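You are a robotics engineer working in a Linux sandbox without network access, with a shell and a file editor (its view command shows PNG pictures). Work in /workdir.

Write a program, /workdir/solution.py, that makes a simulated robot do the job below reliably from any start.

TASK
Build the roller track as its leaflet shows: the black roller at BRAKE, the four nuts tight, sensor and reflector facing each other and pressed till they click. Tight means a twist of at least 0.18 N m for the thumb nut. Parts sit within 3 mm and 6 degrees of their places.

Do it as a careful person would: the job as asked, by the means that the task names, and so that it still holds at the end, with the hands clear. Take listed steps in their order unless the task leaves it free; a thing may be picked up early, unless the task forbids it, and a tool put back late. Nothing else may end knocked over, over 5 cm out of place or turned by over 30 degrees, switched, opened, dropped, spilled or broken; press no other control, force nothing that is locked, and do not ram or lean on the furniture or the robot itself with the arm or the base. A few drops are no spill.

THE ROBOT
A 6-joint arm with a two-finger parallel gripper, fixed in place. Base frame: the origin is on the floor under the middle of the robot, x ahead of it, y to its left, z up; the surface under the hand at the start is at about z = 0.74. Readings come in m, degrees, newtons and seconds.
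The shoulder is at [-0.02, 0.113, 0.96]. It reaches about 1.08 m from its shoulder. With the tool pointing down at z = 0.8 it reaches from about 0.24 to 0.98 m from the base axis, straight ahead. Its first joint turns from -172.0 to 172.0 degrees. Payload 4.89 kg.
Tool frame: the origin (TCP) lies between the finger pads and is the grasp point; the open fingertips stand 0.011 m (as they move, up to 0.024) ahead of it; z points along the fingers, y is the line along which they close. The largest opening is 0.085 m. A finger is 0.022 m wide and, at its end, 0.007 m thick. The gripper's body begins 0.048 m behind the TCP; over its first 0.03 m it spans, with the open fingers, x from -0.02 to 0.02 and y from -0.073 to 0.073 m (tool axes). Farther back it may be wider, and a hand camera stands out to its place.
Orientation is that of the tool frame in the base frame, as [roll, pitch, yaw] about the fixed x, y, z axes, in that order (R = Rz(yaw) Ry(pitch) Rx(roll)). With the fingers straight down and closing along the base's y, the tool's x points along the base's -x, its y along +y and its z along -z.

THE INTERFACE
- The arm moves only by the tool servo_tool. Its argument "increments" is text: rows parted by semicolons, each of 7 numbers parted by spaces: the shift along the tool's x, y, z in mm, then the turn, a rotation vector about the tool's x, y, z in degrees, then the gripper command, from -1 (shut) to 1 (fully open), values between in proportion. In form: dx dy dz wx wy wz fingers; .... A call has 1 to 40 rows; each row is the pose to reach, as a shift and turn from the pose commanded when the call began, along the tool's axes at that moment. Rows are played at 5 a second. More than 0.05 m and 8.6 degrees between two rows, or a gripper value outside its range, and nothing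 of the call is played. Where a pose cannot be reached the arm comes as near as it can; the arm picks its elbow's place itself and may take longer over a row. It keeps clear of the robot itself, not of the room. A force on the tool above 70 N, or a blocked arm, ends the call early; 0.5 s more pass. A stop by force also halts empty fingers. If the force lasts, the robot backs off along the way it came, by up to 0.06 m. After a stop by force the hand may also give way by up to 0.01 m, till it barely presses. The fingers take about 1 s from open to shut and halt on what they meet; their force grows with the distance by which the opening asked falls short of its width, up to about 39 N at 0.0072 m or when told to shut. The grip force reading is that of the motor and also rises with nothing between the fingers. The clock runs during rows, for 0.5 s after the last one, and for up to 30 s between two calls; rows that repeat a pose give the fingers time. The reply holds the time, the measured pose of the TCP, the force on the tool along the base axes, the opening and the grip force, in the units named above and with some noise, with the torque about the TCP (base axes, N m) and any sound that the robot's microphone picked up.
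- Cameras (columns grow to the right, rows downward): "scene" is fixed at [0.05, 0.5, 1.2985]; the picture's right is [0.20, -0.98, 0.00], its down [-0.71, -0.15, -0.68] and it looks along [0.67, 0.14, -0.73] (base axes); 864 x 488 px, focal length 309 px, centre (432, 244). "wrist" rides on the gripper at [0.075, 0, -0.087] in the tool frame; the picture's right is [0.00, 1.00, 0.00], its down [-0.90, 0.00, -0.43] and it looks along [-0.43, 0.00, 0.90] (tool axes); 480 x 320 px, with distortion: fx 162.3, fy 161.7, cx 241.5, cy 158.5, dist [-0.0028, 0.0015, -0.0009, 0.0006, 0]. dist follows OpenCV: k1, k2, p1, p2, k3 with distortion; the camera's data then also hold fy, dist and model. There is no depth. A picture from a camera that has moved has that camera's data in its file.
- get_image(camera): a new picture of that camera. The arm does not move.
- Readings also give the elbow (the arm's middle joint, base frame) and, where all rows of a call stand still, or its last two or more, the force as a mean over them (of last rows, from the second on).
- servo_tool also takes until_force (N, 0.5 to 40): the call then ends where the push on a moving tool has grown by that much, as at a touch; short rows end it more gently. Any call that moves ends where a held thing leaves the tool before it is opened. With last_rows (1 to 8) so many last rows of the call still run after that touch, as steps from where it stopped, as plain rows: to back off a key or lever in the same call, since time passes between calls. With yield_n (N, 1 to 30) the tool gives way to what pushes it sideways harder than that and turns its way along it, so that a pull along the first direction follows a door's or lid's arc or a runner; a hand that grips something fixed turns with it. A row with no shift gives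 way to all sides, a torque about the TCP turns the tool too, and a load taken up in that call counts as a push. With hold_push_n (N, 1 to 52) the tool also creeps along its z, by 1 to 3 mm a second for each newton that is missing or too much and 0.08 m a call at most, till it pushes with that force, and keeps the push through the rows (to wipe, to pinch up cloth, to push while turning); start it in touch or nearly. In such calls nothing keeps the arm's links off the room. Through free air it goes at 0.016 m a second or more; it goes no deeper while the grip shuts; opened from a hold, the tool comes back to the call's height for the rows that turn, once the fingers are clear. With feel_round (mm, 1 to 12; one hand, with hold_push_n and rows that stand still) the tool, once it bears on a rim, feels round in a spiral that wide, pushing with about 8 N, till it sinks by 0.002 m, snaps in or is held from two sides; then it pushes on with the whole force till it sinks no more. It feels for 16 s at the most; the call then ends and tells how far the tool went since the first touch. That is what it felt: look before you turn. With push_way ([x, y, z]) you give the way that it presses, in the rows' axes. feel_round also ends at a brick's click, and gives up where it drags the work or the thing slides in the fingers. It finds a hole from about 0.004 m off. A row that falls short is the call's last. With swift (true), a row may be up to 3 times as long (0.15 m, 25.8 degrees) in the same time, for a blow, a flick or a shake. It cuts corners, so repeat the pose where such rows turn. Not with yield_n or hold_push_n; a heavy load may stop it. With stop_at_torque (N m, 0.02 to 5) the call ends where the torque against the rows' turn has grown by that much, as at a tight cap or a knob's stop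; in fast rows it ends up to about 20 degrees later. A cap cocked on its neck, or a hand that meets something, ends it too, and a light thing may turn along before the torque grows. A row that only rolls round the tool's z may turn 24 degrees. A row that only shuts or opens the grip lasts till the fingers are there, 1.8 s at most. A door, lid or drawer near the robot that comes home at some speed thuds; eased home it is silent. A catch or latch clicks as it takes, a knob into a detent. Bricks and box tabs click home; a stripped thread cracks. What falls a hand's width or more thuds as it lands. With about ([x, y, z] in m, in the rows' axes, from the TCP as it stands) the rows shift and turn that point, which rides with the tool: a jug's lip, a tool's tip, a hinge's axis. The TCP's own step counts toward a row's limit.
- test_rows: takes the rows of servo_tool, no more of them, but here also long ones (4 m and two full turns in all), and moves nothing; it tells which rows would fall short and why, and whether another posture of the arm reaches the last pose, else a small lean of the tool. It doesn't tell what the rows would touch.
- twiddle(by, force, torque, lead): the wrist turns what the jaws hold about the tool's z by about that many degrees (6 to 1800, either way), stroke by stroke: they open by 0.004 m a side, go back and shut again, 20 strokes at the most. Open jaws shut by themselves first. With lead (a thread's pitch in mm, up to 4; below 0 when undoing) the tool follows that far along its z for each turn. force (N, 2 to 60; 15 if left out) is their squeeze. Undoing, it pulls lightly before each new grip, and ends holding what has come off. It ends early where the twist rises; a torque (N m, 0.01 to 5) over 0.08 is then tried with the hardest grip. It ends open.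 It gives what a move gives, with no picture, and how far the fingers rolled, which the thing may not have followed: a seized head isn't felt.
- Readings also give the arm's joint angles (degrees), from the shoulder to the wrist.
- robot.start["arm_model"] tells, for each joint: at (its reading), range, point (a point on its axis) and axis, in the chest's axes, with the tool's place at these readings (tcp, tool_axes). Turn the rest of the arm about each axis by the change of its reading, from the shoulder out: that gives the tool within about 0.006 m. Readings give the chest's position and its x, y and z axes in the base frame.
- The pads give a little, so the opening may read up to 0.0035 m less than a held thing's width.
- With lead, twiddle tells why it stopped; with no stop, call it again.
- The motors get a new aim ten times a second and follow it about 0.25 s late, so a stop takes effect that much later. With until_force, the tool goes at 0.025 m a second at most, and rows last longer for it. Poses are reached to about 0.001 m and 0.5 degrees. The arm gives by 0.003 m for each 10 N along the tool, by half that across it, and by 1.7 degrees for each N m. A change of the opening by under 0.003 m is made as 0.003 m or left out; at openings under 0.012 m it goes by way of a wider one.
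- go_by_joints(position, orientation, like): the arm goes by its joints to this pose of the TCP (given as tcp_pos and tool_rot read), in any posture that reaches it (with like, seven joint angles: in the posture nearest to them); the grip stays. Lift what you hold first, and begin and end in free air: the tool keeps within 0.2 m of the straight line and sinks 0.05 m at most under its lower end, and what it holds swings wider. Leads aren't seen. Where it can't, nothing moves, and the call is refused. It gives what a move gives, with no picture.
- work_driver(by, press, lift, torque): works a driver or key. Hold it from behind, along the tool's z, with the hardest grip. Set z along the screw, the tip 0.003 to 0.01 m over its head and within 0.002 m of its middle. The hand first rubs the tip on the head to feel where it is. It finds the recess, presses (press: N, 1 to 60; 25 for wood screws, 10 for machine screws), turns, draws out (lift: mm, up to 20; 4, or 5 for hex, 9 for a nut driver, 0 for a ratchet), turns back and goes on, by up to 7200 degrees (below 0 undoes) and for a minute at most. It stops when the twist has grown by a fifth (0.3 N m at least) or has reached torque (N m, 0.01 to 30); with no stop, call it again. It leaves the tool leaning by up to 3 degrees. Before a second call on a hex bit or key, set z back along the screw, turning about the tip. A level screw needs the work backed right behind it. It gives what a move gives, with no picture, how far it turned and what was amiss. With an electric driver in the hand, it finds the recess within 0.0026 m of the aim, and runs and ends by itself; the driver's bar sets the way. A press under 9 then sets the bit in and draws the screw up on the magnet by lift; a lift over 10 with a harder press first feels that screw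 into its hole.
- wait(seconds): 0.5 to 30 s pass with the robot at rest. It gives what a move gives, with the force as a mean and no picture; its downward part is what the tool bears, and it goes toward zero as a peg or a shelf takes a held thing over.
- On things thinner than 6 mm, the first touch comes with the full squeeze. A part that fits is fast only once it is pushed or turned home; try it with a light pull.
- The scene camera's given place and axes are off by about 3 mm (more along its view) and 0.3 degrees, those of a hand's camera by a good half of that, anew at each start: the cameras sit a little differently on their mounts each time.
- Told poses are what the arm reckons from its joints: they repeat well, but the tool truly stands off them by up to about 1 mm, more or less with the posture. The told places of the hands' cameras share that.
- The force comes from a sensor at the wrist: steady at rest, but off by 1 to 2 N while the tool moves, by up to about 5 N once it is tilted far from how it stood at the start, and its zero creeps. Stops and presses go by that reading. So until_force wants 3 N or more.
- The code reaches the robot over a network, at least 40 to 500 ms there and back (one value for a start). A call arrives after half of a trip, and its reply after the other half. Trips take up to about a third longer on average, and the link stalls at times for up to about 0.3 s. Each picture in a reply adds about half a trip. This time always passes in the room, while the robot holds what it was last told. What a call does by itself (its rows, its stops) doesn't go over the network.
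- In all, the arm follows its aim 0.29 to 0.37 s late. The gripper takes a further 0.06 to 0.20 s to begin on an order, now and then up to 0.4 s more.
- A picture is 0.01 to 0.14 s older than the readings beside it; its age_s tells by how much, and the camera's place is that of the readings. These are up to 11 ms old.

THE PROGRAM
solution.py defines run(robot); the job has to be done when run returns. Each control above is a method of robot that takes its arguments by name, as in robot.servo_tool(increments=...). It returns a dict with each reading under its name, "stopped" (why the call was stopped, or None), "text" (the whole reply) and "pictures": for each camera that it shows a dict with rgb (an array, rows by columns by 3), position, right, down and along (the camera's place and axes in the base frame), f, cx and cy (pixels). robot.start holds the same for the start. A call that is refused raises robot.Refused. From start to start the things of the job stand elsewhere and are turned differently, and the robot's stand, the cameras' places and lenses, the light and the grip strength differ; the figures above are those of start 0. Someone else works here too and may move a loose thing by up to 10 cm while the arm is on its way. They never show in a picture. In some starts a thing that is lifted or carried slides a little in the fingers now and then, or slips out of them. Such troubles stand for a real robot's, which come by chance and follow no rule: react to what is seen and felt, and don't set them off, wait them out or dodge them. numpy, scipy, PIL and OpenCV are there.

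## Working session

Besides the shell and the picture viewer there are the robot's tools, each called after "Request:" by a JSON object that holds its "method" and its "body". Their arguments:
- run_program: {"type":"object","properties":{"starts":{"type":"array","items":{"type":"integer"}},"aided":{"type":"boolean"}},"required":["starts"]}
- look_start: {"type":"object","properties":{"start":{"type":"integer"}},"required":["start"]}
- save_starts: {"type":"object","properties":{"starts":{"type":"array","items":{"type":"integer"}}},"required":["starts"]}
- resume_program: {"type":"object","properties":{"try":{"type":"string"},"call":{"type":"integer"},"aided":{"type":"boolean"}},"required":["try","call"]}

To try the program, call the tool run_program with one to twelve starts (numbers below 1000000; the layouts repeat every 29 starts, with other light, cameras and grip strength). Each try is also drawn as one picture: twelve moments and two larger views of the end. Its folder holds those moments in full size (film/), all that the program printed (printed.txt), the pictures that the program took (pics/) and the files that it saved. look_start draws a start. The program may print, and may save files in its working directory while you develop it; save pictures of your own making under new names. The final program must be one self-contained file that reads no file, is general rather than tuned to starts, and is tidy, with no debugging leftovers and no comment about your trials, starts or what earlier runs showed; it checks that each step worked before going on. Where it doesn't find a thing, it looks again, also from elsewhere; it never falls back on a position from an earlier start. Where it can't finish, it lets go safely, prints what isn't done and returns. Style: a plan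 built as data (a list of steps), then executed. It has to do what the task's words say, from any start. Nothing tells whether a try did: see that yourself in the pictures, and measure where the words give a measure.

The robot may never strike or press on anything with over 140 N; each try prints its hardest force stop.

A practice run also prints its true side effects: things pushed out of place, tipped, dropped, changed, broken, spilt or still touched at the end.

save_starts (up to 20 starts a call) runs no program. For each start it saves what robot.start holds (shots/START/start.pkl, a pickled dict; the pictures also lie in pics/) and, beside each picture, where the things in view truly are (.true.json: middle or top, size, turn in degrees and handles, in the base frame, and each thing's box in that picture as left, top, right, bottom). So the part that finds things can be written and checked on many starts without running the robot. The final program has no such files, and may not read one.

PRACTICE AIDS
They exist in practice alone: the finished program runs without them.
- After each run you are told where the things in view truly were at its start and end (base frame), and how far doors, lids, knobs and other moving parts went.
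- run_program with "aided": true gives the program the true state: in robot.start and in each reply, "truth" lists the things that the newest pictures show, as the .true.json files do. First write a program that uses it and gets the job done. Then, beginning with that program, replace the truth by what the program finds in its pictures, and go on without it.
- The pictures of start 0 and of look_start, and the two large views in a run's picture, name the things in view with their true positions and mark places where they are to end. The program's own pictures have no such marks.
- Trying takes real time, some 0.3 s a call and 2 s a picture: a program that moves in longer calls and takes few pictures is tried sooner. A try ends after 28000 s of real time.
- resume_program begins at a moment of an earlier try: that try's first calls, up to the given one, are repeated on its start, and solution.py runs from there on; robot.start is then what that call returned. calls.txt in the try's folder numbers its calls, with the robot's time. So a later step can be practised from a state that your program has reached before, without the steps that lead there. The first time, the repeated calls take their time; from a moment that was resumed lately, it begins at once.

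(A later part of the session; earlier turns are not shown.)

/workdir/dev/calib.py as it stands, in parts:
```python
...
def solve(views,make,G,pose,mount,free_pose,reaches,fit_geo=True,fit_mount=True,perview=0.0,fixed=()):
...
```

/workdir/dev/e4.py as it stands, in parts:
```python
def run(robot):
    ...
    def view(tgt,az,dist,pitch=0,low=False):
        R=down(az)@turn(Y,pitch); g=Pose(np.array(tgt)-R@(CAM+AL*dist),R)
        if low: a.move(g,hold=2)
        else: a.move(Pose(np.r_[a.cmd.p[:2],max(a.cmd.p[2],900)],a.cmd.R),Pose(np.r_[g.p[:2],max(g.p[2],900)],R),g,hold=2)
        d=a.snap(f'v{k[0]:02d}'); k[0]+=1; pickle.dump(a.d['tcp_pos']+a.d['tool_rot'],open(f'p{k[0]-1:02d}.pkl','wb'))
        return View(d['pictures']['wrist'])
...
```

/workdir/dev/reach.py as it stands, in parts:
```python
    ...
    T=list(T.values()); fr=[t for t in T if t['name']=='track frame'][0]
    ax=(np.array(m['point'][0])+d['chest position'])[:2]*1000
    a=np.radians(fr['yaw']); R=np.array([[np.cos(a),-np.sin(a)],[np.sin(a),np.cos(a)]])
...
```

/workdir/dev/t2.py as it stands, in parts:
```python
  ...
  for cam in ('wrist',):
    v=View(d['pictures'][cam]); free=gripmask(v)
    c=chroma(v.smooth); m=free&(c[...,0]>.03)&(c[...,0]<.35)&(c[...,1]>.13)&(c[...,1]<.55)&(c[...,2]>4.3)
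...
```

View /workdir/dev/c.png

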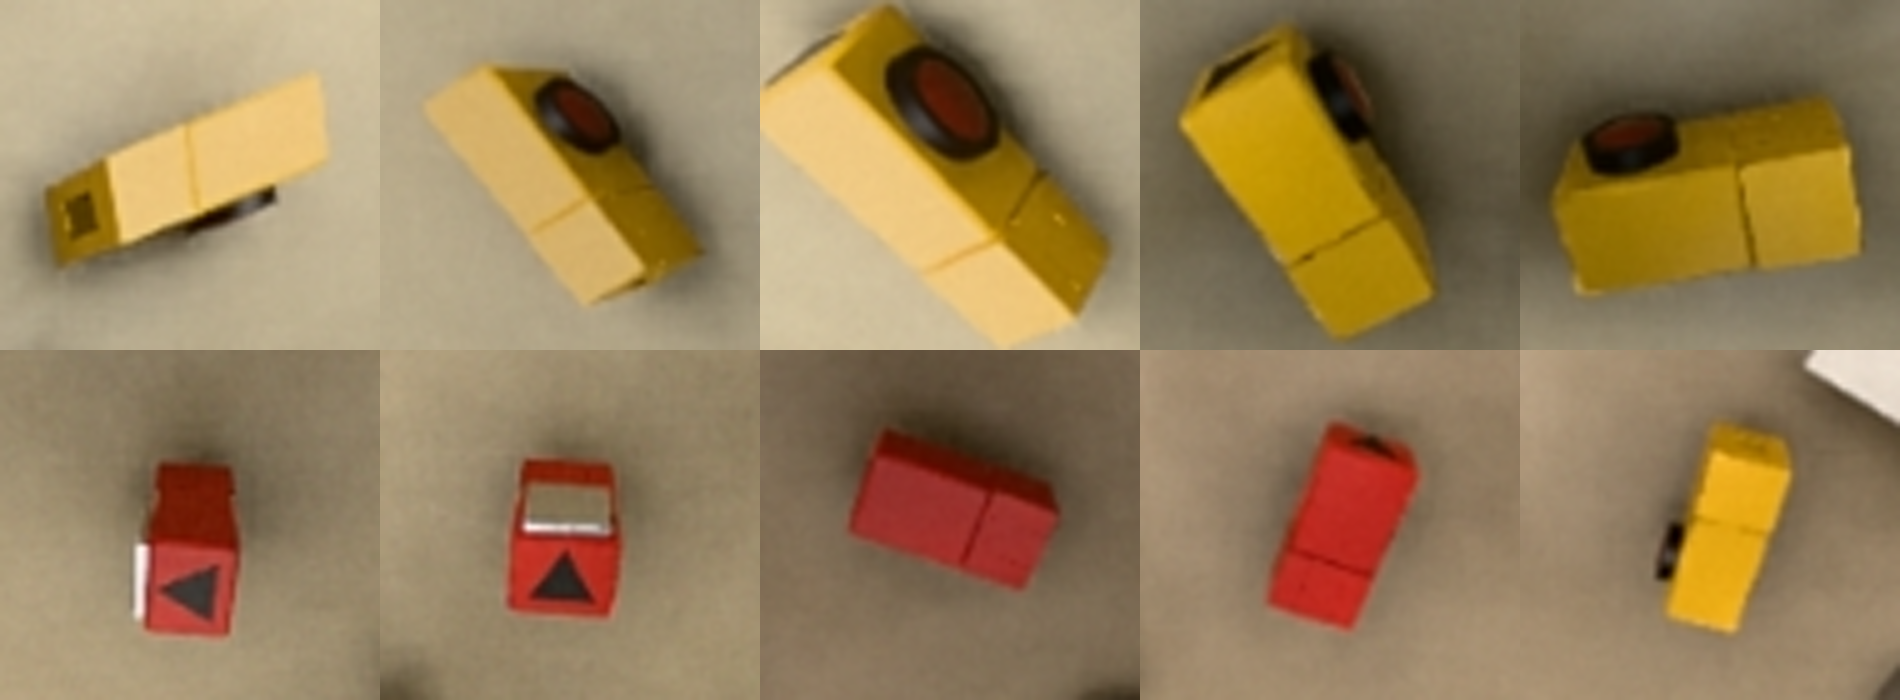

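```bash
mkdir -p /workdir/src; cd /workdir/src; cat > a_geom.py <<'E'
"""Builds the roller track of the leaflet: rollers, rails, nuts, end stop, reflector and sensor.

Lengths are in mm and angles in degrees. Things are found by their colour in the hand camera's
pictures and measured by fitting the edges of their models to the edges seen.
"""
from dataclasses import dataclass, field
from itertools import product

import cv2
import numpy as np
from scipy.optimize import minimize
from scipy.spatial import cKDTree
from scipy.spatial.transform import Rotation

X, Y, Z = np.eye(3)
TABLE_HEIGHT = 740.0


class Trouble(Exception):
    """Something didn't work; the step may be tried again."""


# ---------------------------------------------------------------------------------------------
# Geometry
# ---------------------------------------------------------------------------------------------

def turn(axis, degrees):
    return cv2.Rodrigues(np.radians(degrees) * np.asarray(axis, float))[0]


def unit(v):
    v = np.asarray(v, float)
    return v / np.maximum(np.linalg.norm(v, axis=-1, keepdims=True), 1e-12)


def heading(v):
    return np.degrees(np.arctan2(v[1], v[0]))


def angle(a, b):
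    return np.degrees(np.arccos(np.clip(unit(a) @ unit(b), -1, 1)))


def wrap(degrees):
    return (degrees + 180) % 360 - 180


def down(azimuth):
    """The tool pointing down, with its x (the camera's side) toward this azimuth."""
    return turn(Z, azimuth) @ np.diag([1.0, -1.0, -1.0])


class Pose:
    """A position p and a rotation R. Calling it carries points out of its own axes."""

    def __init__(self, p=(0, 0, 0), R=np.eye(3)):
        self.p, self.R = np.array(p, float), np.array(R, float)

    def __call__(self, points):
        return np.asarray(points, float) @ self.R.T + self.p

    def __mul__(self, other):
        return Pose(self(other.p), self.R @ other.R)

    def __add__(self, shift):
        return Pose(self.p + shift, self.R)

    @property
    def inv(self):
        return Pose(-self.R.T @ self.p, self.R.T)

    @property
    def six(self):
        """Shift and rotation vector."""
        return np.r_[self.p, Rotation.from_matrix(self.R).as_rotvec(degrees=True)]

    @staticmethod
    def of(six):
        return Pose(six[:3], turn(six[3:], 1))

    def moved(self, six, axes=np.eye(3)):
        """Shifted along the given axes, and turned about them where it stands."""
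        return Pose(self.p + axes @ six[:3], turn(axes @ six[3:], 1) @ self.R)


class Shape:
    """Convex solids, which hide and obstruct, and points on the edges that a camera can see."""

    SPACING = 1.5

    def __init__(self):
        self.solids, self.corners, self.rods, self.lines = [], [], [], []

    def line(self, a, b, face1, face2):
        a, b = np.asarray(a, float), np.asarray(b, float)
        n = max(1, round(np.linalg.norm(b - a) / self.SPACING))
        points = a + np.outer((np.arange(n) + 0.5) / n, b - a)
        self.lines.append(np.hstack([points, np.tile(np.r_[unit(b - a), face1, face2], (n, 1))]))
        return self

    def prism(self, outline, low, high, at=Pose(), solid=True, edges=True):
        """A counter-clockwise outline drawn out along z."""
        flat = np.c_[np.asarray(outline, float), np.zeros(len(outline))]
        sides = unit(np.cross(np.roll(flat, -1, 0) - flat, Z)) @ at.R.T
        bottom, top, up = at(flat + low * Z), at(flat + high * Z), at.R[:, 2]
        if solid:
            normals = np.vstack([sides, up, -up])
            self.solids.append((normals, np.sum(normals * np.vstack([bottom, top[0], bottom[0]]), 1)))
            self.corners.append(np.vstack([bottom, top]))
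        for i in range(len(flat) if edges else 0):
            self.line(bottom[i - 1], bottom[i], sides[i - 1], -up)
            self.line(top[i - 1], top[i], sides[i - 1], up)
            self.line(bottom[i], top[i], sides[i - 1], sides[i])
        return self

    def box(self, xs, ys, zs, **how):
        (x0, x1), (y0, y1) = sorted(xs), sorted(ys)
        return self.prism([(x0, y0), (x1, y0), (x1, y1), (x0, y1)], *zs, **how)

    def ring(self, radius, z, facing, at=Pose(), rim=False):
        """The mouth of a hole in a face, or the rim of a rod."""
        a = np.linspace(0, 2 * np.pi, max(12, round(2 * np.pi * radius / self.SPACING)), endpoint=False)
        out = np.c_[np.cos(a), np.sin(a), 0 * a]
        face = np.tile(facing * Z, (len(a), 1))
        directions = [np.cross(Z, out), face, out if rim else face]
        self.lines.append(np.hstack([at(radius * out + z * Z)] + [v @ at.R.T for v in directions]))
        return self

    def rod(self, radius, low, high, at=Pose(), rims=(-1, 1), edges=True):
        a = np.linspace(0, 2 * np.pi, 16, endpoint=False)
        self.prism(radius * np.c_[np.cos(a), np.sin(a)], low, high, at, edges=False)
        if edges:
            heights = np.arange(low + self.SPACING / 2, high, self.SPACING)
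            self.rods.append((at(np.outer(heights, Z)), at.R[:, 2], radius))
            for facing in rims:
                self.ring(radius, high if facing > 0 else low, facing, at, rim=True)
        return self

    def edges(self, eye):
        """Points on the edges that face the eye, and the edges' directions there."""
        rows = np.vstack(self.lines)
        sight = eye - rows[:, :3]
        rows = rows[(np.sum(sight * rows[:, 6:9], 1) > 0) | (np.sum(sight * rows[:, 9:], 1) > 0)]
        points, along = [rows[:, :3]], [rows[:, 3:6]]
        for middles, axis, radius in self.rods:
            out = eye - middles[0]
            out = out - axis * (out @ axis)
            c = min(radius / max(np.linalg.norm(out), 1e-6), 0.99)
            for side in (-1, 1):
                across = side * np.sqrt(1 - c * c) * np.cross(axis, unit(out))
                points.append(middles + radius * (c * unit(out) + across))
                along.append(np.tile(axis, (len(middles), 1)))
        return np.vstack(points), np.vstack(along)

    def hides(self, eye, points, margin=-0.15):
        hidden = np.zeros(len(points), bool)
        for normals, offsets in self.solids:
            rate = normals @ (points - eye).T
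            t = (offsets + margin - normals @ eye)[:, None] / np.where(np.abs(rate) < 1e-9, 1e-9, rate)
            enters, leaves = np.where(rate < 0, t, 0).max(0), np.where(rate >= 0, t, 1).min(0)
            hidden |= np.maximum(enters, 0) < np.minimum(leaves, 1)
        return hidden

    def distance(self, points):
        """How near the nearest of the points comes, at least; below 0 inside."""
        return min((normals @ points.T - offsets[:, None]).max(0).min() for normals, offsets in self.solids)


E
cat > b_parts.py <<'E'
# ---------------------------------------------------------------------------------------------
# The parts. The frame's origin is on the table under its middle; its x points to the end stop
# and its y to the red bracket. A part's origin is its middle, with the axes it has when mounted.
# ---------------------------------------------------------------------------------------------

SLOTS = [-146 + 46 * k for k in range(7)]          # the first is the one marked BRAKE
STUDS = list(product((-123, 107), (-60, 60)))
STUD_TOP, RAIL_TOP, PLATE_TOP = 88, 76, 60
PEG_X, PEG_Y, PEG_TOP = 61, 86, 74
PIN_X, PIN_TOP = 168, 64
ALONG_Y = Pose(R=turn(X, -90))
FINGERTIP = 23.7                                   # ahead of the TCP, with the fingers nearly shut


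def frame_shape():
    shape = Shape()
    outline = [(-180, 4), (180, 4), (180, PLATE_TOP)]
    for x in SLOTS[::-1]:
        outline += [(x + 7.4, PLATE_TOP), (x + 4.5, 57), (x + 4.5, 43),
                    (x - 4.5, 43), (x - 4.5, 57), (x - 7.4, PLATE_TOP)]
    outline.append((-180, PLATE_TOP))
    for side in (-1, 1):
        plate = sorted((53 * side, 67 * side))
        shape.prism(outline, *plate, at=Pose(R=turn(X, 90)), solid=False)
        shape.box((-180, 180), plate, (4, 43), edges=False)
        for tooth in zip([-180] + [x + 4.5 for x in SLOTS], [x - 4.5 for x in SLOTS] + [180]):
            shape.box(tooth, plate, (42, PLATE_TOP - 1), edges=False)
        shape.rod(3.8, 44, PIN_TOP - 1, Pose((PIN_X, 25 * side, 0)), rims=(1,))
        shape.box((PEG_X - 13.2, PEG_X + 13.2), (67 * side, 100 * side), (48.3, PLATE_TOP))
        shape.box((PEG_X - 4, PEG_X + 4), (PEG_Y * side - 4, PEG_Y * side + 4), (PLATE_TOP, PEG_TOP), edges=False)
        shape.line((PEG_X - 12, 93 * side, PLATE_TOP), (PEG_X + 12, 93 * side, PLATE_TOP), Z, Z)
    for x, y in STUDS:
        shape.rod(2.8, PLATE_TOP, STUD_TOP - 1.5, Pose((x, y, 0)), rims=(1,))
    for x, top in ((-165.2, 23), (0, 23.8), (PIN_X, 43.8)):
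        shape.box((x - 10.9, x + 10.9), (-53, 53), (4, top))
    return shape


def drilled_bar(half, radius, holes):
    shape = Shape().box(*[(-h, h) for h in half])
    for hole, facing in product(holes, (-1, 1)):
        shape.ring(radius, facing * half[2], facing, Pose((*hole, 0)))
    return shape


@dataclass
class Grasp:
    tool: Pose          # in the part's axes
    width: float
    cost: float = 0.0


def grasp(contact, approach, closing, past, width, cost=0.0):
    """The pads meet the part round the contact point; the fingertips reach so far past it."""
    approach = unit(approach)
    axes = np.c_[np.cross(closing, approach), closing, approach]
    return Grasp(Pose(np.asarray(contact, float) - (FINGERTIP - past) * approach, axes), width, cost)


def turning_grasps(half, closing, width, middle=(0, 0, 0)):
    """Grasps of a block over each face and slanting over each edge round the closing axis."""
    a, b = [axis for axis in (X, Y, Z) if not axis @ closing]
    found = []
    for sign_a, sign_b, slant, side in product((-1, 1), (-1, 1), (0, 35, 45, 55, 90), (-1, 1)):
        c, s = np.cos(np.radians(slant)), np.sin(np.radians(slant))
        inset = min(a @ half, b @ half, 11)
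        contact = middle + sign_a * a * (a @ half - inset) * (slant < 90) + sign_b * b * (b @ half - inset) * (slant > 0)
        rooms = [(2 * (axis @ half) - inset - 2.5 - 11 * across) / ahead
                 for axis, ahead, across in ((a, c, s), (b, s, c)) if ahead > 0.1]
        found.append(grasp(contact, -sign_a * c * a - sign_b * s * b, side * closing, min(*rooms, 7), width))
    return found


@dataclass(eq=False)
class Kind:
    name: str
    colour: str
    shape: Shape
    rests: list                     # the ways it can lie on the table, as poses over the table
    symmetries: list
    grasps: list                    # those with which it can be mounted
    turning: list = field(default_factory=list)     # those with which it can be turned over
    faces: np.ndarray = None        # rows of point, normal, and 1 where it has its own colour
    margin: float = 5.0             # between finger and part before the fingers shut


def resting(shape, *rotations):
    return [Pose(-Z * (np.vstack(shape.corners) @ R.T)[:, 2].min(), R) for R in rotations]


def spins(axis, angles):
    return [Pose(R=turn(axis, a)) for a in angles]


def roller_kind(name, colour):
    shape = Shape().rod(15, -50, 50, ALONG_Y).rod(3, -66, 66, ALONG_Y, edges=False)
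    grasps = [grasp((0, -shift, 0), turn(X, lean) @ -Z, X, past, 30, cost=(10 - past) + shift / 2)
              for lean in (0, -8, -15, -21, -27, 10) for past, shift in ((10, 0), (7, 0), (7, 6))]
    symmetries = [a * b for a in spins(Z, (0, 180)) for b in spins(Y, (0, -8, 8, -15, 15))]
    return Kind(name, colour, shape, [Pose(20 * Z)], symmetries, grasps, margin=6)


def rail_kind():
    shape = drilled_bar((150, 8, 8), 3.4, [(-115, 0), (115, 0)])
    grasps = [grasp((x, 0, 0), -Z, -Y, 5, 16, cost) for x, cost in ((18, 0), (35, 8))]
    return Kind("guide rail", "white", shape, resting(shape, np.eye(3)), spins(Z, (0, 180)), grasps)


def nut_kind():
    shape = Shape().rod(12.9, -2, 7.2).rod(7, -7.4, -1, edges=False).ring(3, 7.2, 1)
    grasps = [grasp((0, 0, 2.5), turn(Y, lean) @ -Z, Y, 6.5 - abs(lean) / 8, 26) for lean in (0,)]
    return Kind("thumb nut", "dark", shape, resting(shape, np.eye(3)), spins(Z, range(0, 360, 15)), grasps)


def stop_kind():
    half = np.array([9, 40, 18])
    shape = drilled_bar(half, 4.4, [(0, -25), (0, 25)])
    grasps = [grasp((0, 0, 6), turn(X, lean) @ -Z, X, 8, 18) for lean in (0, -10, -20, 10, 20)]
    return Kind("end stop", "orange", shape, resting(shape, np.eye(3)), spins(Z, (0, 180)), grasps)


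def optic_kind(name, colour, window):
    """Sensor and reflector: a block with a socket below, an arrow on top and a window toward y."""
    half = np.array([11, 9, 22])
    shape = Shape().box(*[(-h, h) for h in half]).line((-11, -9, -6), (11, -9, -6), -Y, -Y)
    shape.lines.pop()
    if window == "lens":
        shape.rod(8, 8, 13, Pose((0, 0, 11)) * ALONG_Y, edges=False)
    else:
        shape.box((-9, 9), (8, 11), (-2, 20), edges=False)
    depth = np.vstack(shape.corners)[:, 1].max()
    faces = []
    for axis, side in product(range(3), (-1, 1)):
        spans = [[side * h] if i == axis else np.arange(2 - h, h - 1.9, 1.0) for i, h in enumerate(half)]
        points = np.array(list(product(*spans)), float)
        x, y, z = points.T
        marked = np.zeros(len(points), bool)
        if (axis, side) == (2, 1):
            marked = (y > -5.5) & (np.abs(x) < (6.5 - y) * 0.58)
        if (axis, side) == (1, 1):
            marked = np.hypot(x, z - 11) < 8 if window == "lens" else z > -2
            points[marked, 1] = depth
        faces.append(np.c_[points, np.tile(side * np.eye(3)[axis], (len(points), 1)), ~marked])
    rests = resting(shape, np.eye(3), *[turn(X, 90) @ turn(Z, a) for a in (0, 90, 180, 270)], turn(X, 180))
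    grasps = [grasp((0, 0, 11), -Z, side * X, 11, 22) for side in (-1, 1)]
    turning = (turning_grasps(half, X, 22) + turning_grasps(half, Y, 9 + depth, (0, (depth - 9) / 2, 0)))
    return Kind(name, colour, shape, rests, [Pose()], grasps, turning, np.vstack(faces), margin=7)


FRAME = frame_shape()
BLUE_ROLLER, BLACK_ROLLER = roller_kind("blue roller", "blue"), roller_kind("black roller", "dark")
RAIL, NUT, END_STOP = rail_kind(), nut_kind(), stop_kind()
SENSOR, REFLECTOR = optic_kind("sensor", "yellow", "lens"), optic_kind("reflector", "red", "mirror")
KINDS = [BLUE_ROLLER, BLACK_ROLLER, RAIL, NUT, END_STOP, SENSOR, REFLECTOR]


@dataclass(eq=False)
class Thing:
    kind: Kind
    pose: Pose
    score: float = 0.0


def hand_boxes(opening):
    """Boxes round fingers, links, body, wrist and camera: (xs, ys, zs) in the tool's axes."""
    h = opening / 2
    tip = FINGERTIP - 57.2 * (1 - np.sqrt(1 - (opening / 114.3 - 0.11) ** 2))
    boxes = []
    for side in (-1, 1):
        boxes += [((-11, 11), (side * h, side * (h + 7)), (tip - 38, tip)),
                  ((-13, 13), (side * (h + 2), side * (h + 11)), (tip - 46, tip - 16)),
                  ((-13, 13), (side * h, side * (h + 28)), (tip - 56, tip - 44))]
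    wide = 58 + opening / 6
    return boxes + [((-20, 20), (-wide, wide), (-80, -52)), ((-40, 40), (-45, 45), (-150, -70)),
                    ((-55, 55), (-55, 55), (-290, -150)), ((55, 100), (-22, 22), (-120, -74))]


def hand_points(opening):
    """Points spread through the hand, in the tool's axes."""
    grids = [np.meshgrid(*[np.linspace(*span, 2 + int(abs(span[1] - span[0]) / (7 if i < 6 else 20))) for span in box])
             for i, box in enumerate(hand_boxes(opening))]
    return np.vstack([np.stack(grid, -1).reshape(-1, 3) for grid in grids])


E
cat > c_see.py <<'E'
# ---------------------------------------------------------------------------------------------
# Seeing
# ---------------------------------------------------------------------------------------------

TABLE_COLOUR = np.array([170, 154, 125], np.float32)
ON_TABLE = np.array([30, 30, 0, 0, 0, 20.0])        # how far a pose may be off, axis by axis
LIMIT = 0.01


def sample(image, pixels, how=cv2.INTER_LINEAR):
    pixels = np.atleast_3d(pixels.T).T.astype(np.float32)
    values = cv2.remap(image, pixels[..., 0], pixels[..., 1], how, borderMode=cv2.BORDER_CONSTANT)
    return values


def colour_masks(rgb):
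    """Sorts the pixels by colour, with the table top as the measure of cast and brightness."""
    logs = np.log(rgb + 8)
    warm, yellowish = logs[..., 0] - logs[..., 1], logs[..., 1] - logs[..., 2]
    tan = (warm > 0) & (warm < 0.25) & (yellowish > 0.12) & (yellowish < 0.36) & (rgb[..., 0] > 70)
    table = np.median(rgb[tan], 0) if tan.mean() > 0.02 else TABLE_COLOUR
    even = rgb * (TABLE_COLOUR / table).astype(np.float32)
    hue, saturation, value = cv2.split(cv2.cvtColor(even, cv2.COLOR_RGB2HSV))
    bare = (hue > 24) & (hue < 56) & (saturation > 0.16) & (saturation < 0.42) & (value > 55)
    around = [cv2.blur(cv2.blur(v, (41, 41)), (41, 41)) for v in (value * bare, bare.astype(np.float32))]
    light = value / ((around[0] + 0.5) / (around[1] + 0.5 / TABLE_COLOUR[0]))
    vivid = value * saturation > 25
    neutral = (saturation < 0.15) | ((hue > 150) & (hue < 280) & (saturation < 0.36))
    return {"table": bare,
            "blue": vivid & (hue > 200) & (hue < 240) & (saturation > 0.42),
            "red": vivid & ((hue > 340) | (hue < 11)) & (saturation > 0.3),
            "orange": vivid & (hue >= 11) & (hue < 31) & (saturation > 0.42),
            "yellow": vivid & (hue > 33) & (hue < 60) & (saturation > 0.41 + 0.5 * np.clip(1 - light, 0, 0.5)),
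            "white": (saturation < 0.17) & (light > 1.08),
            "dark": ~vivid & ((light < 0.36) | (neutral & (light < 0.8))),
            "grey": neutral}


class View:
    """A picture with its camera. told is the camera's pose as the robot gives it."""

    def __init__(self, picture, mount=Pose()):
        axes = np.array([picture["right"], picture["down"], picture["along"]]).T
        self.told = Pose(1000 * np.array(picture["position"]), Rotation.from_matrix(axes).as_matrix())
        self.eye = self.told * mount
        self.focal = np.array([picture["f"], picture.get("fy", picture["f"])], float)
        self.centre = np.array([picture["cx"], picture["cy"]], float)
        self.dist = np.array(picture.get("dist", np.zeros(5)), float)
        self.rgb = cv2.GaussianBlur(picture["rgb"].astype(np.float32), (0, 0), 0.6)
        self.colours = colour_masks(self.rgb)
        self.free = np.zeros(self.rgb.shape[:2], bool)
        self.free[3:-3, 3:-3] = True

    def project(self, points):
        q = (points - self.eye.p) @ self.eye.R
        x, y = (np.clip(q[..., i] / np.maximum(q[..., 2], 1e-3), -4, 4) for i in (0, 1))
        r = x * x + y * y
        k1, k2, p1, p2, k3 = self.dist
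        m = 1 + r * (k1 + r * (k2 + r * k3))
        bent = [x * m + 2 * p1 * x * y + p2 * (r + 2 * x * x), y * m + p1 * (r + 2 * y * y) + 2 * p2 * x * y]
        return np.stack(bent, -1) * self.focal + self.centre

    def ground(self, pixels, height):
        """Where the rays through these pixels come down to this height."""
        flat = (np.asarray(pixels, float) - self.centre) / self.focal
        rays = np.c_[flat, np.ones(len(flat))] @ self.eye.R.T
        return self.eye.p + rays * ((height - self.eye.p[2]) / np.minimum(rays[:, 2:], -1e-3))

    def at(self, mask, points):
        """The mask's values where the points appear; False outside the picture."""
        pixels = np.rint(self.project(points)).astype(int)
        inside = np.all((pixels >= 0) & (pixels < mask.shape[::-1]), -1)
        pixels[~inside] = 0
        return mask[pixels[..., 1], pixels[..., 0]] & inside

    def cover(self, hulls, grow=0):
        """The pixels covered by the convex hulls of these sets of points."""
        mask = np.zeros(self.free.shape, np.uint8)
        for points in hulls:
            if np.any((points - self.eye.p) @ self.eye.R[:, 2] > 5):
                cv2.fillConvexPoly(mask, cv2.convexHull(np.rint(16 * self.project(points)).astype(np.int32)), 1, shift=4)
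        return (cv2.dilate(mask, np.ones((2 * grow + 1,) * 2)) if grow else mask) > 0

    def outline(self, shape, pose, grow=0):
        return self.cover([pose(corners) for corners in shape.corners], grow)

    def mask_hand(self, tool, opening, grow):
        """Leaves the gripper out of the picture's free part."""
        boxes = [np.array(list(product(*box))) for box in hand_boxes(opening)[:7]]
        boxes[6] = np.array(list(product((-20, 20), (-30, 30), (-80, -50))))
        for knuckle, side in ((2, -1), (5, 1)):
            foot = [(15, side * y, -72) for y in (0, 66)]
            boxes[knuckle] = np.vstack([boxes[knuckle], foot])
            boxes[knuckle][-2, 1] = side * min(opening / 2, 10)
        self.free &= ~self.cover([tool(box) for box in boxes], grow)


def match_edges(view, shape, pose, reach, others):
    """For the model's visible edge points: the image's normals, how far along them the nearest
    edge lies, and how clear it is."""
    eye = pose.inv(view.eye.p)
    points, along = shape.edges(eye)
    keep = view.at(view.free, pose(points))
    points, along = points[keep], along[keep]
    keep = ~shape.hides(eye, points)
    points, along = pose(points[keep]), along[keep] @ pose.R.T
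    for other in others:
        keep = ~other.kind.shape.hides(other.pose.inv(view.eye.p), other.pose.inv(points), 1.5)
        points, along = points[keep], along[keep]
    pixels = view.project(points)
    tangents = unit(view.project(points + 0.5 * along) - pixels)
    normals = tangents[:, ::-1] * [1, -1]
    pairs = cKDTree(pixels).query_pairs(2.6, output_type="ndarray")
    gaps = pixels[pairs[:, 0]] - pixels[pairs[:, 1]]
    crowded = pairs[np.abs(np.einsum("nkc,nc->nk", normals[pairs], gaps)).max(1) > 0.9]
    keep = ~np.isin(np.arange(len(points)), crowded)
    if not keep.any():
        return None
    points, pixels, tangents, normals = points[keep], pixels[keep], tangents[keep], normals[keep]
    steps = np.arange(-reach - 1, reach + 1.1, 0.5)
    lines = pixels[:, None] + steps[:, None] * normals[:, None]
    profile = 0
    for k in (-1, 0, 1):
        spots = (lines + k * tangents[:, None]).astype(np.float32)
        profile = profile + cv2.remap(view.rgb, spots, None, cv2.INTER_CUBIC, borderMode=cv2.BORDER_REPLICATE) / 3
    slope = np.linalg.norm(profile[:, 2:] - profile[:, :-2], axis=2)
    before, here, after, steps = slope[:, :-2], slope[:, 1:-1], slope[:, 2:], steps[2:-2]
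    merit = ((here >= before) & (here > after)) * np.sqrt(here) * np.exp(-(steps / reach) ** 2)
    best = np.arange(len(points)), merit.argmax(1)
    bend = np.minimum(before[best] - 2 * here[best] + after[best], -1e-6)
    offsets = steps[best[1]] + np.clip(0.25 * (before[best] - after[best]) / bend, -0.5, 0.5)
    return points, normals, offsets, np.clip((here[best] - 3) / 14, 0, 1) * (merit[best] > 0)


def fit(views, shape, pose, spread, axes=np.eye(3), reaches=(4, 3, 2, 2, 1.5), others=(), mount=None):
    """Moves the pose, along the given axes and as freely as spread allows, till the model's
    edges lie on those seen. With mount, the camera's error of mounting is fitted as well.
    Returns the pose, the share of the edges that agree, and the mount."""
    spread = np.r_[spread, np.zeros(6) if mount is None else [4, 4, 4, 0.4, 0.4, 0.4]]
    stiffness, total, agreement = 1 / np.maximum(spread, 1e-5) ** 2, np.zeros(12), 0.0
    for reach in reaches:
        normal, pull, agree = np.diag(stiffness), -stiffness * total, []
        for view in views:
            found = match_edges(view, shape, pose, reach, others)
            if found is None:
                continue
            points, normals, offsets, clear = found
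            q = view.eye.inv(points)
            lateral = normals * view.focal / q[:, 2:]
            g = np.c_[lateral, -np.sum(lateral * q[:, :2], 1) / q[:, 2]]
            world = g @ view.eye.R.T
            jacobian = np.c_[world @ axes, np.radians(np.cross(points - pose.p, world)) @ axes,
                             -g, -np.radians(np.cross(q, g))]
            weights = clear / (1 + (offsets / max(0.45, 0.35 * reach)) ** 2)
            normal += jacobian.T @ (jacobian * weights[:, None])
            pull += jacobian.T @ (weights * offsets)
            agree.append((np.abs(offsets) < 0.7) & (clear > 0.1))
        if not agree:
            return pose, 0.0, mount
        step = np.linalg.solve(normal, pull)
        total += step
        pose, agreement = pose.moved(step[:6], axes), np.concatenate(agree).mean()
        if mount is not None:
            mount = mount * Pose.of(step[6:])
            for view in views:
                view.eye = view.told * mount
    return pose, agreement, mount


def colour_share(view, kind, pose, others=()):
    """How much of the part's visible outline has the part's colour."""
    inside = view.cover([pose(kind.shape.corners[0])]) & view.free
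    for other in others:
        inside &= ~view.outline(other.kind.shape, other.pose)
    return (inside & view.colours[kind.colour]).sum() / max(inside.sum(), 20)


def face_agreement(views, kind, pose):
    """How well the arrow and the window are where this pose would put them."""
    points, normals, plain = pose(kind.faces[:, :3]), kind.faces[:, 3:6] @ pose.R.T, kind.faces[:, 6] > 0
    right = count = 0.0
    for view in views:
        weights = np.clip(np.sum(unit(view.eye.p - points) * normals, 1) - 0.25, 0, 0.4) * view.at(view.free, points)
        weights *= ~kind.shape.hides(pose.inv(view.eye.p), kind.faces[:, :3])
        right += weights @ (view.at(view.colours[kind.colour], points) == plain)
        count += weights.sum()
    return right / max(count, 1e-6)


def match_blob(view, kind, rest, blob, usable):
    """The pose, lying as rest does, whose outline best covers a blob, and how well it does."""
    rows, columns = np.nonzero(blob)
    spots = view.ground(np.c_[columns, rows], rest.p[2])
    middle = np.r_[spots[:, :2].mean(0), 0]
    corners = kind.shape.corners[0]
    pad = 10 + int(0.3 * max(np.ptp(rows), np.ptp(columns)))
    top, left = max(rows.min() - pad, 0), max(columns.min() - pad, 0)
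    window = np.s_[top:rows.max() + pad, left:columns.max() + pad]
    seen, counted = blob[window], usable[window]

    def placed(v):
        return Pose(middle + [v[0], v[1], 0], turn(Z, v[2])) * rest

    def misfit(v):
        mask = np.zeros(seen.shape, np.uint8)
        pixels = view.project(placed(v)(corners)) - (left, top)
        cv2.fillConvexPoly(mask, cv2.convexHull(np.rint(16 * pixels).astype(np.int32)), 1, shift=4)
        mask = (mask > 0) & counted
        return -(mask & seen).sum() / (mask | seen).sum()

    longest = heading(np.linalg.svd(spots[:, :2] - middle[:2], full_matrices=False)[2][0])
    start = min(([0, 0, longest + a] for a in range(0, 180, 15)), key=misfit)
    simplex = start + np.vstack([np.zeros(3), np.diag([5, 5, 5])])
    best = minimize(misfit, start, method="Nelder-Mead", options={"initial_simplex": simplex, "maxfev": 60})
    return placed(best.x), -best.fun


def detect(view, kind, table, hidden):
    """The parts of this kind that lie on the table, outside the hidden pixels."""
    usable = view.free & ~hidden
    mask = (view.colours[kind.colour] & usable).astype(np.uint8)
    if kind.colour == "dark":
        mask = cv2.morphologyEx(mask, cv2.MORPH_OPEN, np.ones((3, 3)))
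    mask = cv2.morphologyEx(mask, cv2.MORPH_CLOSE, np.ones((3, 3)))
    count, labels, stats, middles = cv2.connectedComponentsWithStats(mask)
    size = np.sort(np.ptp(kind.shape.corners[0], axis=0))
    things = []
    for i in range(1, count):
        sight = view.ground(middles[i:i + 1], table + 15)[0] - view.eye.p
        area = stats[i, 4] * (sight @ view.eye.R[:, 2]) ** 3 / np.linalg.norm(sight) / view.focal.prod()
        if stats[i, 4] < 20 or angle(sight, -Z) > 62 or not 0.35 * size[0] * size[1] < area < 2.2 * size[1] * size[2]:
            continue
        blob = labels == i
        near, far = (cv2.dilate(blob.astype(np.uint8), np.ones((k, k))) > 0 for k in (7, 17))
        if view.colours["table"][far & ~near & usable].sum() < 0.2 * (far & ~near & usable).sum():
            continue
        tried, best = [], None
        for rest in kind.rests:
            extent = np.ptp(kind.shape.corners[0] @ rest.R.T, axis=0)[2].round()
            if extent in tried:
                continue
            tried.append(extent)
            pose, overlap = match_blob(view, kind, rest + table * Z, blob, usable)
            if overlap < 0.4:
                continue
            pose, agreement, _ = fit([view], kind.shape, pose, ON_TABLE + 3 * Z.tolist().index(1) * np.eye(6)[2] * (kind.name.endswith("roller")) / 2)
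            whole = view.at(usable, pose(kind.shape.corners[0])).mean()
            thing = Thing(kind, pose, (overlap + agreement) / 2 * whole ** 0.5)
            thing.dbg = (round(overlap, 2), round(agreement, 2), round(whole, 2))  #D
            if best is None or thing.score > best.score:
                best = thing
        if best is not None and best.score > 0.5:
            things.append(best)
    return things


def frame_guess(view, table):
    """Where grey bars round two windows of bare table show, or None. The ends aren't told apart."""
    cell = 4
    middle = view.ground([view.centre], table)[0]
    grid = np.stack(np.meshgrid(*[np.arange(-700, 700, cell)] * 2, [0]), -1)[:, :, 0] + middle + 35 * Z
    plan = (view.at(view.colours["grey"] & view.free, grid).astype(np.float32)
            - view.at(view.colours["table"] & view.free, grid))
    u, v = np.meshgrid(*[np.arange(-232, 233, cell)] * 2)
    best, found = 0.8, None
    for yaw in range(0, 180, 3):
        x, y = np.abs(np.tensordot(turn(Z, -yaw)[:2, :2], [u, v], 1))
        bars = (x < 180) & (y < 68) & ((y > 52) | (x < 11) | (x > 155))
        bare = ((x > 25) & (x < 135) & (y < 35)) | ((x < 180) & (y > 85) & (y < 110))
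        scores = cv2.matchTemplate(plan, (bars / bars.sum() - bare / bare.sum()).astype(np.float32), cv2.TM_CCORR)
        row, column = np.unravel_index(scores.argmax(), scores.shape)
        if scores.max() > best:
            best, found = scores.max(), Pose(grid[row + len(u) // 2, column + len(u) // 2] - 35 * Z, turn(Z, yaw))
    frame_guess.best = best  #D
    return found


E
python3 - <<'E'
import re
s=open('c_see.py').read()
s=s.replace('''ON_TABLE + 3 * Z.tolist().index(1) * np.eye(6)[2] * (kind.name.endswith("roller")) / 2)''','kind.spread)')
s=s.replace('''ON_TABLE = np.array([30, 30, 0, 0, 0, 20.0])        # how far a pose may be off, axis by axis
LIMIT = 0.01
''','')
s=re.sub(r'def sample\(.*?return values\n\n\n','',s,flags=re.S)
open('c_see.py','w').write(s)
s=open('b_parts.py').read()
s=s.replace('''    margin: float = 5.0             # between finger and part before the fingers shut
''','''    margin: float = 5.0             # between finger and part before the fingers shut
    spread: tuple = ON_TABLE
''').replace('''FINGERTIP = 23.7 ''','''ON_TABLE = (30, 30, 0, 0, 0, 20)                   # how far a pose may be off, axis by axis
FINGERTIP = 23.7 ''').replace("symmetries, grasps, margin=6)","symmetries, grasps, margin=6,\n                spread=(30, 30, 3, 0, 0, 20))")
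s=s.replace('''.line((-11, -9, -6), (11, -9, -6), -Y, -Y)
    shape.lines.pop()''','')
open('b_parts.py','w').write(s)
E
cd ../dev; cat > lib.py <<'E'
import glob,pickle,json,time,sys,os
os.environ['OPENBLAS_NUM_THREADS']='1'
from PIL import Image
exec(''.join(open(f).read() for f in sorted(glob.glob('/workdir/src/[a-y]_*.py'))))
np.set_printoptions(precision=2,suppress=True,linewidth=170)
def load(f):
    if f.endswith('.png'):
        p=json.load(open(f[:-4]+'.json')); p['rgb']=np.array(Image.open(f).convert('RGB')); return p
    d=pickle.load(open(f,'rb')); return d['pictures']['wrist']
def toolof(d): return Pose(1000*np.array(d['tcp_pos']),Rotation.from_euler('xyz',d['tool_rot'],degrees=True).as_matrix())
_d=pickle.load(open('/workdir/shots/0/start.pkl','rb')); M0=toolof(_d).inv*View(_d['pictures']['wrist']).told
def wv(f,mount=Pose(),w=85,grow=4):
    v=View(load(f),mount); v.tool=v.told*M0.inv; v.mask_hand(v.tool,w,grow); return v
PAL=dict(table=(120,110,60),grey=(110,120,140),white=(255,255,255),dark=(0,0,0),blue=(0,0,255),red=(255,0,0),orange=(255,130,0),yellow=(255,255,0))
def classes(v):
    im=np.full(v.rgb.shape,(200,0,200),np.uint8)
    for k,c in PAL.items(): im[v.colours[k]]=c
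    im[~v.free]//=2; im[~v.free,1]+=60
    return im
def draw(v,items,sc=2,im=None):
    im=cv2.resize(v.rgb.clip(0,255).astype(np.uint8) if im is None else im,None,fx=sc,fy=sc,interpolation=cv2.INTER_CUBIC)
    for shape,pose in items:
        e=pose.inv(v.eye.p); P,_=shape.edges(e); P=P[~shape.hides(e,P)]
        for p in np.rint((v.project(pose(P))+.5)*sc-.5).astype(int):
            if 0<=p[0]<im.shape[1] and 0<=p[1]<im.shape[0]: im[p[1],p[0]]=(0,255,0)
    return im
def sheet(ims,cols,name='c'):
    H=max(i.shape[0] for i in ims);W=max(i.shape[1] for i in ims)
    ims=[np.pad(i,((0,H-i.shape[0]),(0,W-i.shape[1]),(0,0))) for i in ims]
    while len(ims)%cols: ims.append(ims[0]*0)
    Image.fromarray(np.vstack([np.hstack(ims[i:i+cols]) for i in range(0,len(ims),cols)])).save(f'/workdir/dev/{name}.png')
E
cat > t3.py <<'E'
from lib import *
print(np.array([(toolof(d).inv*View(d['pictures']['wrist']).told).six for d in (pickle.load(open(f'../shots/{s}/start.pkl','rb')) for s in range(6))]))
ims=[]
for s in range(1,7):
    v=wv(f'../runs/007_start{s}/v00.pkl',grow=7); T=pickle.load(open(f'../runs/007_start{s}/truth.pkl','rb'))
    t=time.time(); F=frame_guess(v,740); t1=time.time()-t
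    fr=T[0]; print(s,F.p-np.array(fr['centre'])*1000,heading(F.R[:,0]),fr['yaw'],frame_guess.best,t1)
    res=[fit([v],FRAME,F*Pose(R=turn(Z,a)),ON_TABLE,reaches=(5,4,3,3,2,2)) for a in (0,180)]
    print([ (r[0].p-np.array(fr['centre'])*1000,round(heading(r[0].R[:,0]),1),round(r[1],2)) for r in res],time.time()-t)
    F=max(res,key=lambda r:r[1])[0]; hid=v.outline(FRAME,F,2); items=[(FRAME,F)]
    for k in KINDS:
        th=detect(v,k,740,hid); items+=[(k.shape,t.pose) for t in th]
        print('  ',k.name,[tuple(float(x) for x in t.dbg) for t in th])
    print(time.time()-t)
    ims+=[draw(v,items,1.33),cv2.resize(classes(v),None,fx=1.33,fy=1.33,interpolation=0)]
for w in (60,30,0):
    v=wv(glob.glob('../runs/006*/')[0]+f'w{w:02d}.pkl',Pose.of(np.array([-0.28,-0.21,-3.98,0.15,0.1,-0.02])),w,3); im=v.rgb.astype(np.uint8); im[~v.free,1]+=60; ims.append(cv2.resize(im,None,fx=1.33,fy=1.33))
sheet(ims[0:12:2][:3]+ims[1:12:2][:3]+ims[1:12:2][3:]+ims[12:],3)
E
python3 t3.py
```

```text
[[ 74.8   -0.4  -87.2  -19.96 -20.07  88.36]
 [ 74.6   -0.33 -87.3  -20.03 -19.98  88.43]
 [ 75.2    0.9  -87.1  -19.94 -19.92  88.4 ]
 [ 75.6    0.73 -87.1  -20.02 -19.98  88.53]
 [ 75.85  -0.47 -87.13 -20.01 -19.96  88.48]
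 [ 74.45   0.3  -86.93 -19.93 -20.02  88.25]]
1 [  3.08  -3.76 -44.  ] 132.0 -47.0 1.8476233 0.18579769134521484
[(array([ -1.11,  -2.95, -44.  ]), np.float64(132.9), np.float64(0.7)), (array([ -0.85,  -3.37, -44.  ]), np.float64(-47.1), np.float64(0.93))] 0.41150569915771484
   blue roller [(0.81, 0.75, 1.0), (0.82, 0.85, 1.0), (0.81, 0.97, 1.0), (0.89, 0.98, 0.56), (0.82, 1.0, 1.0), (0.77, 0.81, 1.0)]
   black roller [(0.84, 1.0, 1.0)]
   guide rail [(0.79, 1.0, 1.0), (0.89, 1.0, 1.0)]
   thumb nut [(0.7, 1.0, 1.0), (0.6, 1.0, 1.0), (0.6, 1.0, 1.0), (0.58, 1.0, 1.0)]
   end stop [(0.93, 0.98, 1.0)]
   sensor [(0.91, 1.0, 1.0), (0.47, 0.71, 1.0), (0.75, 0.56, 0.88)]
   reflector [(0.78, 0.99, 1.0)]
0.8364696502685547
2 [ -2.16   6.38 -44.  ] 135.0 135.0 1.8760831 0.20926880836486816
[(array([  0.47,   0.81, -44.  ]), np.float64(134.9), np.float64(0.98)), (array([  0.51,   0.78, -44.  ]), np.float64(-45.2), np.float64(0.62))] 0.42301511764526367
   blue roller [(0.84, 0.84, 1.0), (0.84, 0.83, 1.0), (0.83, 1.0, 1.0), (0.83, 0.96, 1.0), (0.84, 1.0, 1.0), (0.81, 0.89, 1.0)]
   black roller [(0.87, 0.81, 1.0)]
   guide rail [(0.75, 1.0, 1.0), (0.88, 1.0, 1.0)]
   thumb nut [(0.71, 1.0, 1.0), (0.71, 1.0, 1.0), (0.67, 1.0, 1.0), (0.66, 1.0, 1.0)]
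   end stop [(0.96, 1.0, 1.0)]
   sensor [(0.8, 1.0, 1.0), (0.87, 1.0, 0.5), (0.51, 0.73, 1.0)]
   reflector [(0.78, 0.93, 1.0)]
0.8777790069580078
3 [ -2.95   0.95 -44.  ] 129.0 129.0 1.8604534 0.10473442077636719
[(array([ -1.44,  -2.9 , -44.  ]), np.float64(129.0), np.float64(0.97)), (array([ -1.32,  -3.33, -44.  ]), np.float64(-51.2), np.float64(0.68))] 0.3066525459289551
   blue roller [(0.84, 0.93, 1.0), (0.84, 0.79, 1.0), (0.87, 0.95, 1.0), (0.84, 0.99, 1.0), (0.88, 0.99, 0.75), (0.8, 0.92, 1.0)]
   black roller [(0.79, 0.48, 1.0), (0.86, 0.94, 1.0)]
   guide rail [(0.86, 0.47, 0.62), (0.83, 1.0, 1.0), (0.89, 1.0, 1.0)]
   thumb nut [(0.63, 1.0, 1.0), (0.51, 1.0, 1.0), (0.55, 1.0, 1.0), (0.6, 1.0, 1.0), (0.65, 0.5, 1.0)]
   end stop [(0.93, 1.0, 1.0)]
   sensor [(0.41, 0.86, 1.0), (0.57, 0.71, 1.0), (0.88, 1.0, 0.62)]
   reflector [(0.45, 0.91, 1.0)]
0.7962918281555176
4 [ -0.03  -5.29 -44.  ] 132.0 -48.0 1.8830042 0.09625840187072754
[(array([ -3.22,  -1.66, -44.  ]), np.float64(131.9), np.float64(0.61)), (array([ -2.98,  -2.  , -44.  ]), np.float64(-48.2), np.float64(0.91))] 0.30133509635925293
   blue roller [(0.86, 0.79, 1.0), (0.83, 0.64, 1.0), (0.79, 0.91, 1.0), (0.88, 0.94, 0.72), (0.77, 0.62, 1.0), (0.78, 0.87, 1.0)]
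   black roller [(0.83, 0.79, 1.0)]
   guide rail [(0.82, 1.0, 1.0), (0.93, 0.97, 1.0)]
   thumb nut [(0.63, 1.0, 1.0), (0.64, 1.0, 1.0), (0.58, 1.0, 1.0), (0.57, 1.0, 1.0)]
   end stop [(0.86, 0.98, 1.0)]
   sensor [(0.51, 0.71, 1.0), (0.91, 1.0, 0.38)]
   reflector [(0.94, 0.84, 1.0)]
0.7600901126861572
5 [  8.44  -5.05 -44.  ] 135.0 -44.0 1.8460169 0.09962701797485352
[(array([  1.96,  -3.51, -44.  ]), np.float64(136.0), np.float64(0.53)), (array([  1.88,  -3.32, -44.  ]), np.float64(-44.0), np.float64(0.97))] 0.27376532554626465
   blue roller [(0.87, 0.89, 1.0), (0.87, 0.83, 1.0), (0.83, 0.84, 1.0), (0.8, 0.91, 1.0), (0.79, 0.88, 1.0), (0.87, 0.81, 0.5)]
   black roller [(0.87, 0.73, 0.78), (0.85, 0.82, 1.0)]
   guide rail [(0.79, 1.0, 1.0), (0.9, 1.0, 1.0)]
   thumb nut [(0.55, 1.0, 1.0), (0.63, 0.96, 1.0), (0.58, 0.52, 0.84), (0.44, 1.0, 1.0), (0.48, 1.0, 1.0)]
   end stop [(0.95, 1.0, 1.0)]
   sensor [(0.77, 1.0, 1.0)]
   reflector [(0.74, 1.0, 1.0)]
0.6463155746459961
6 [  2.88   1.3  -44.  ] 141.0 -39.0 1.8179896 0.09948873519897461
[(array([  0.22,  -0.12, -44.  ]), np.float64(141.5), np.float64(0.73)), (array([  0.75,  -0.44, -44.  ]), np.float64(-38.6), np.float64(0.92))] 0.3100252151489258
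   blue roller [(0.93, 0.93, 0.5), (0.78, 0.85, 1.0), (0.79, 0.98, 1.0), (0.77, 0.99, 1.0), (0.9, 0.96, 0.62), (0.85, 0.72, 1.0), (0.82, 0.85, 1.0)]
   black roller [(0.89, 0.71, 0.69), (0.87, 0.8, 0.81)]
   guide rail [(0.71, 1.0, 1.0), (0.85, 1.0, 1.0)]
   thumb nut [(0.61, 1.0, 1.0), (0.6, 0.98, 1.0), (0.62, 1.0, 1.0), (0.58, 1.0, 1.0), (0.69, 0.67, 1.0)]
   end stop [(0.92, 1.0, 1.0)]
   sensor [(0.59, 1.0, 1.0)]
   reflector [(0.55, 0.91, 1.0)]
0.730332612991333
```

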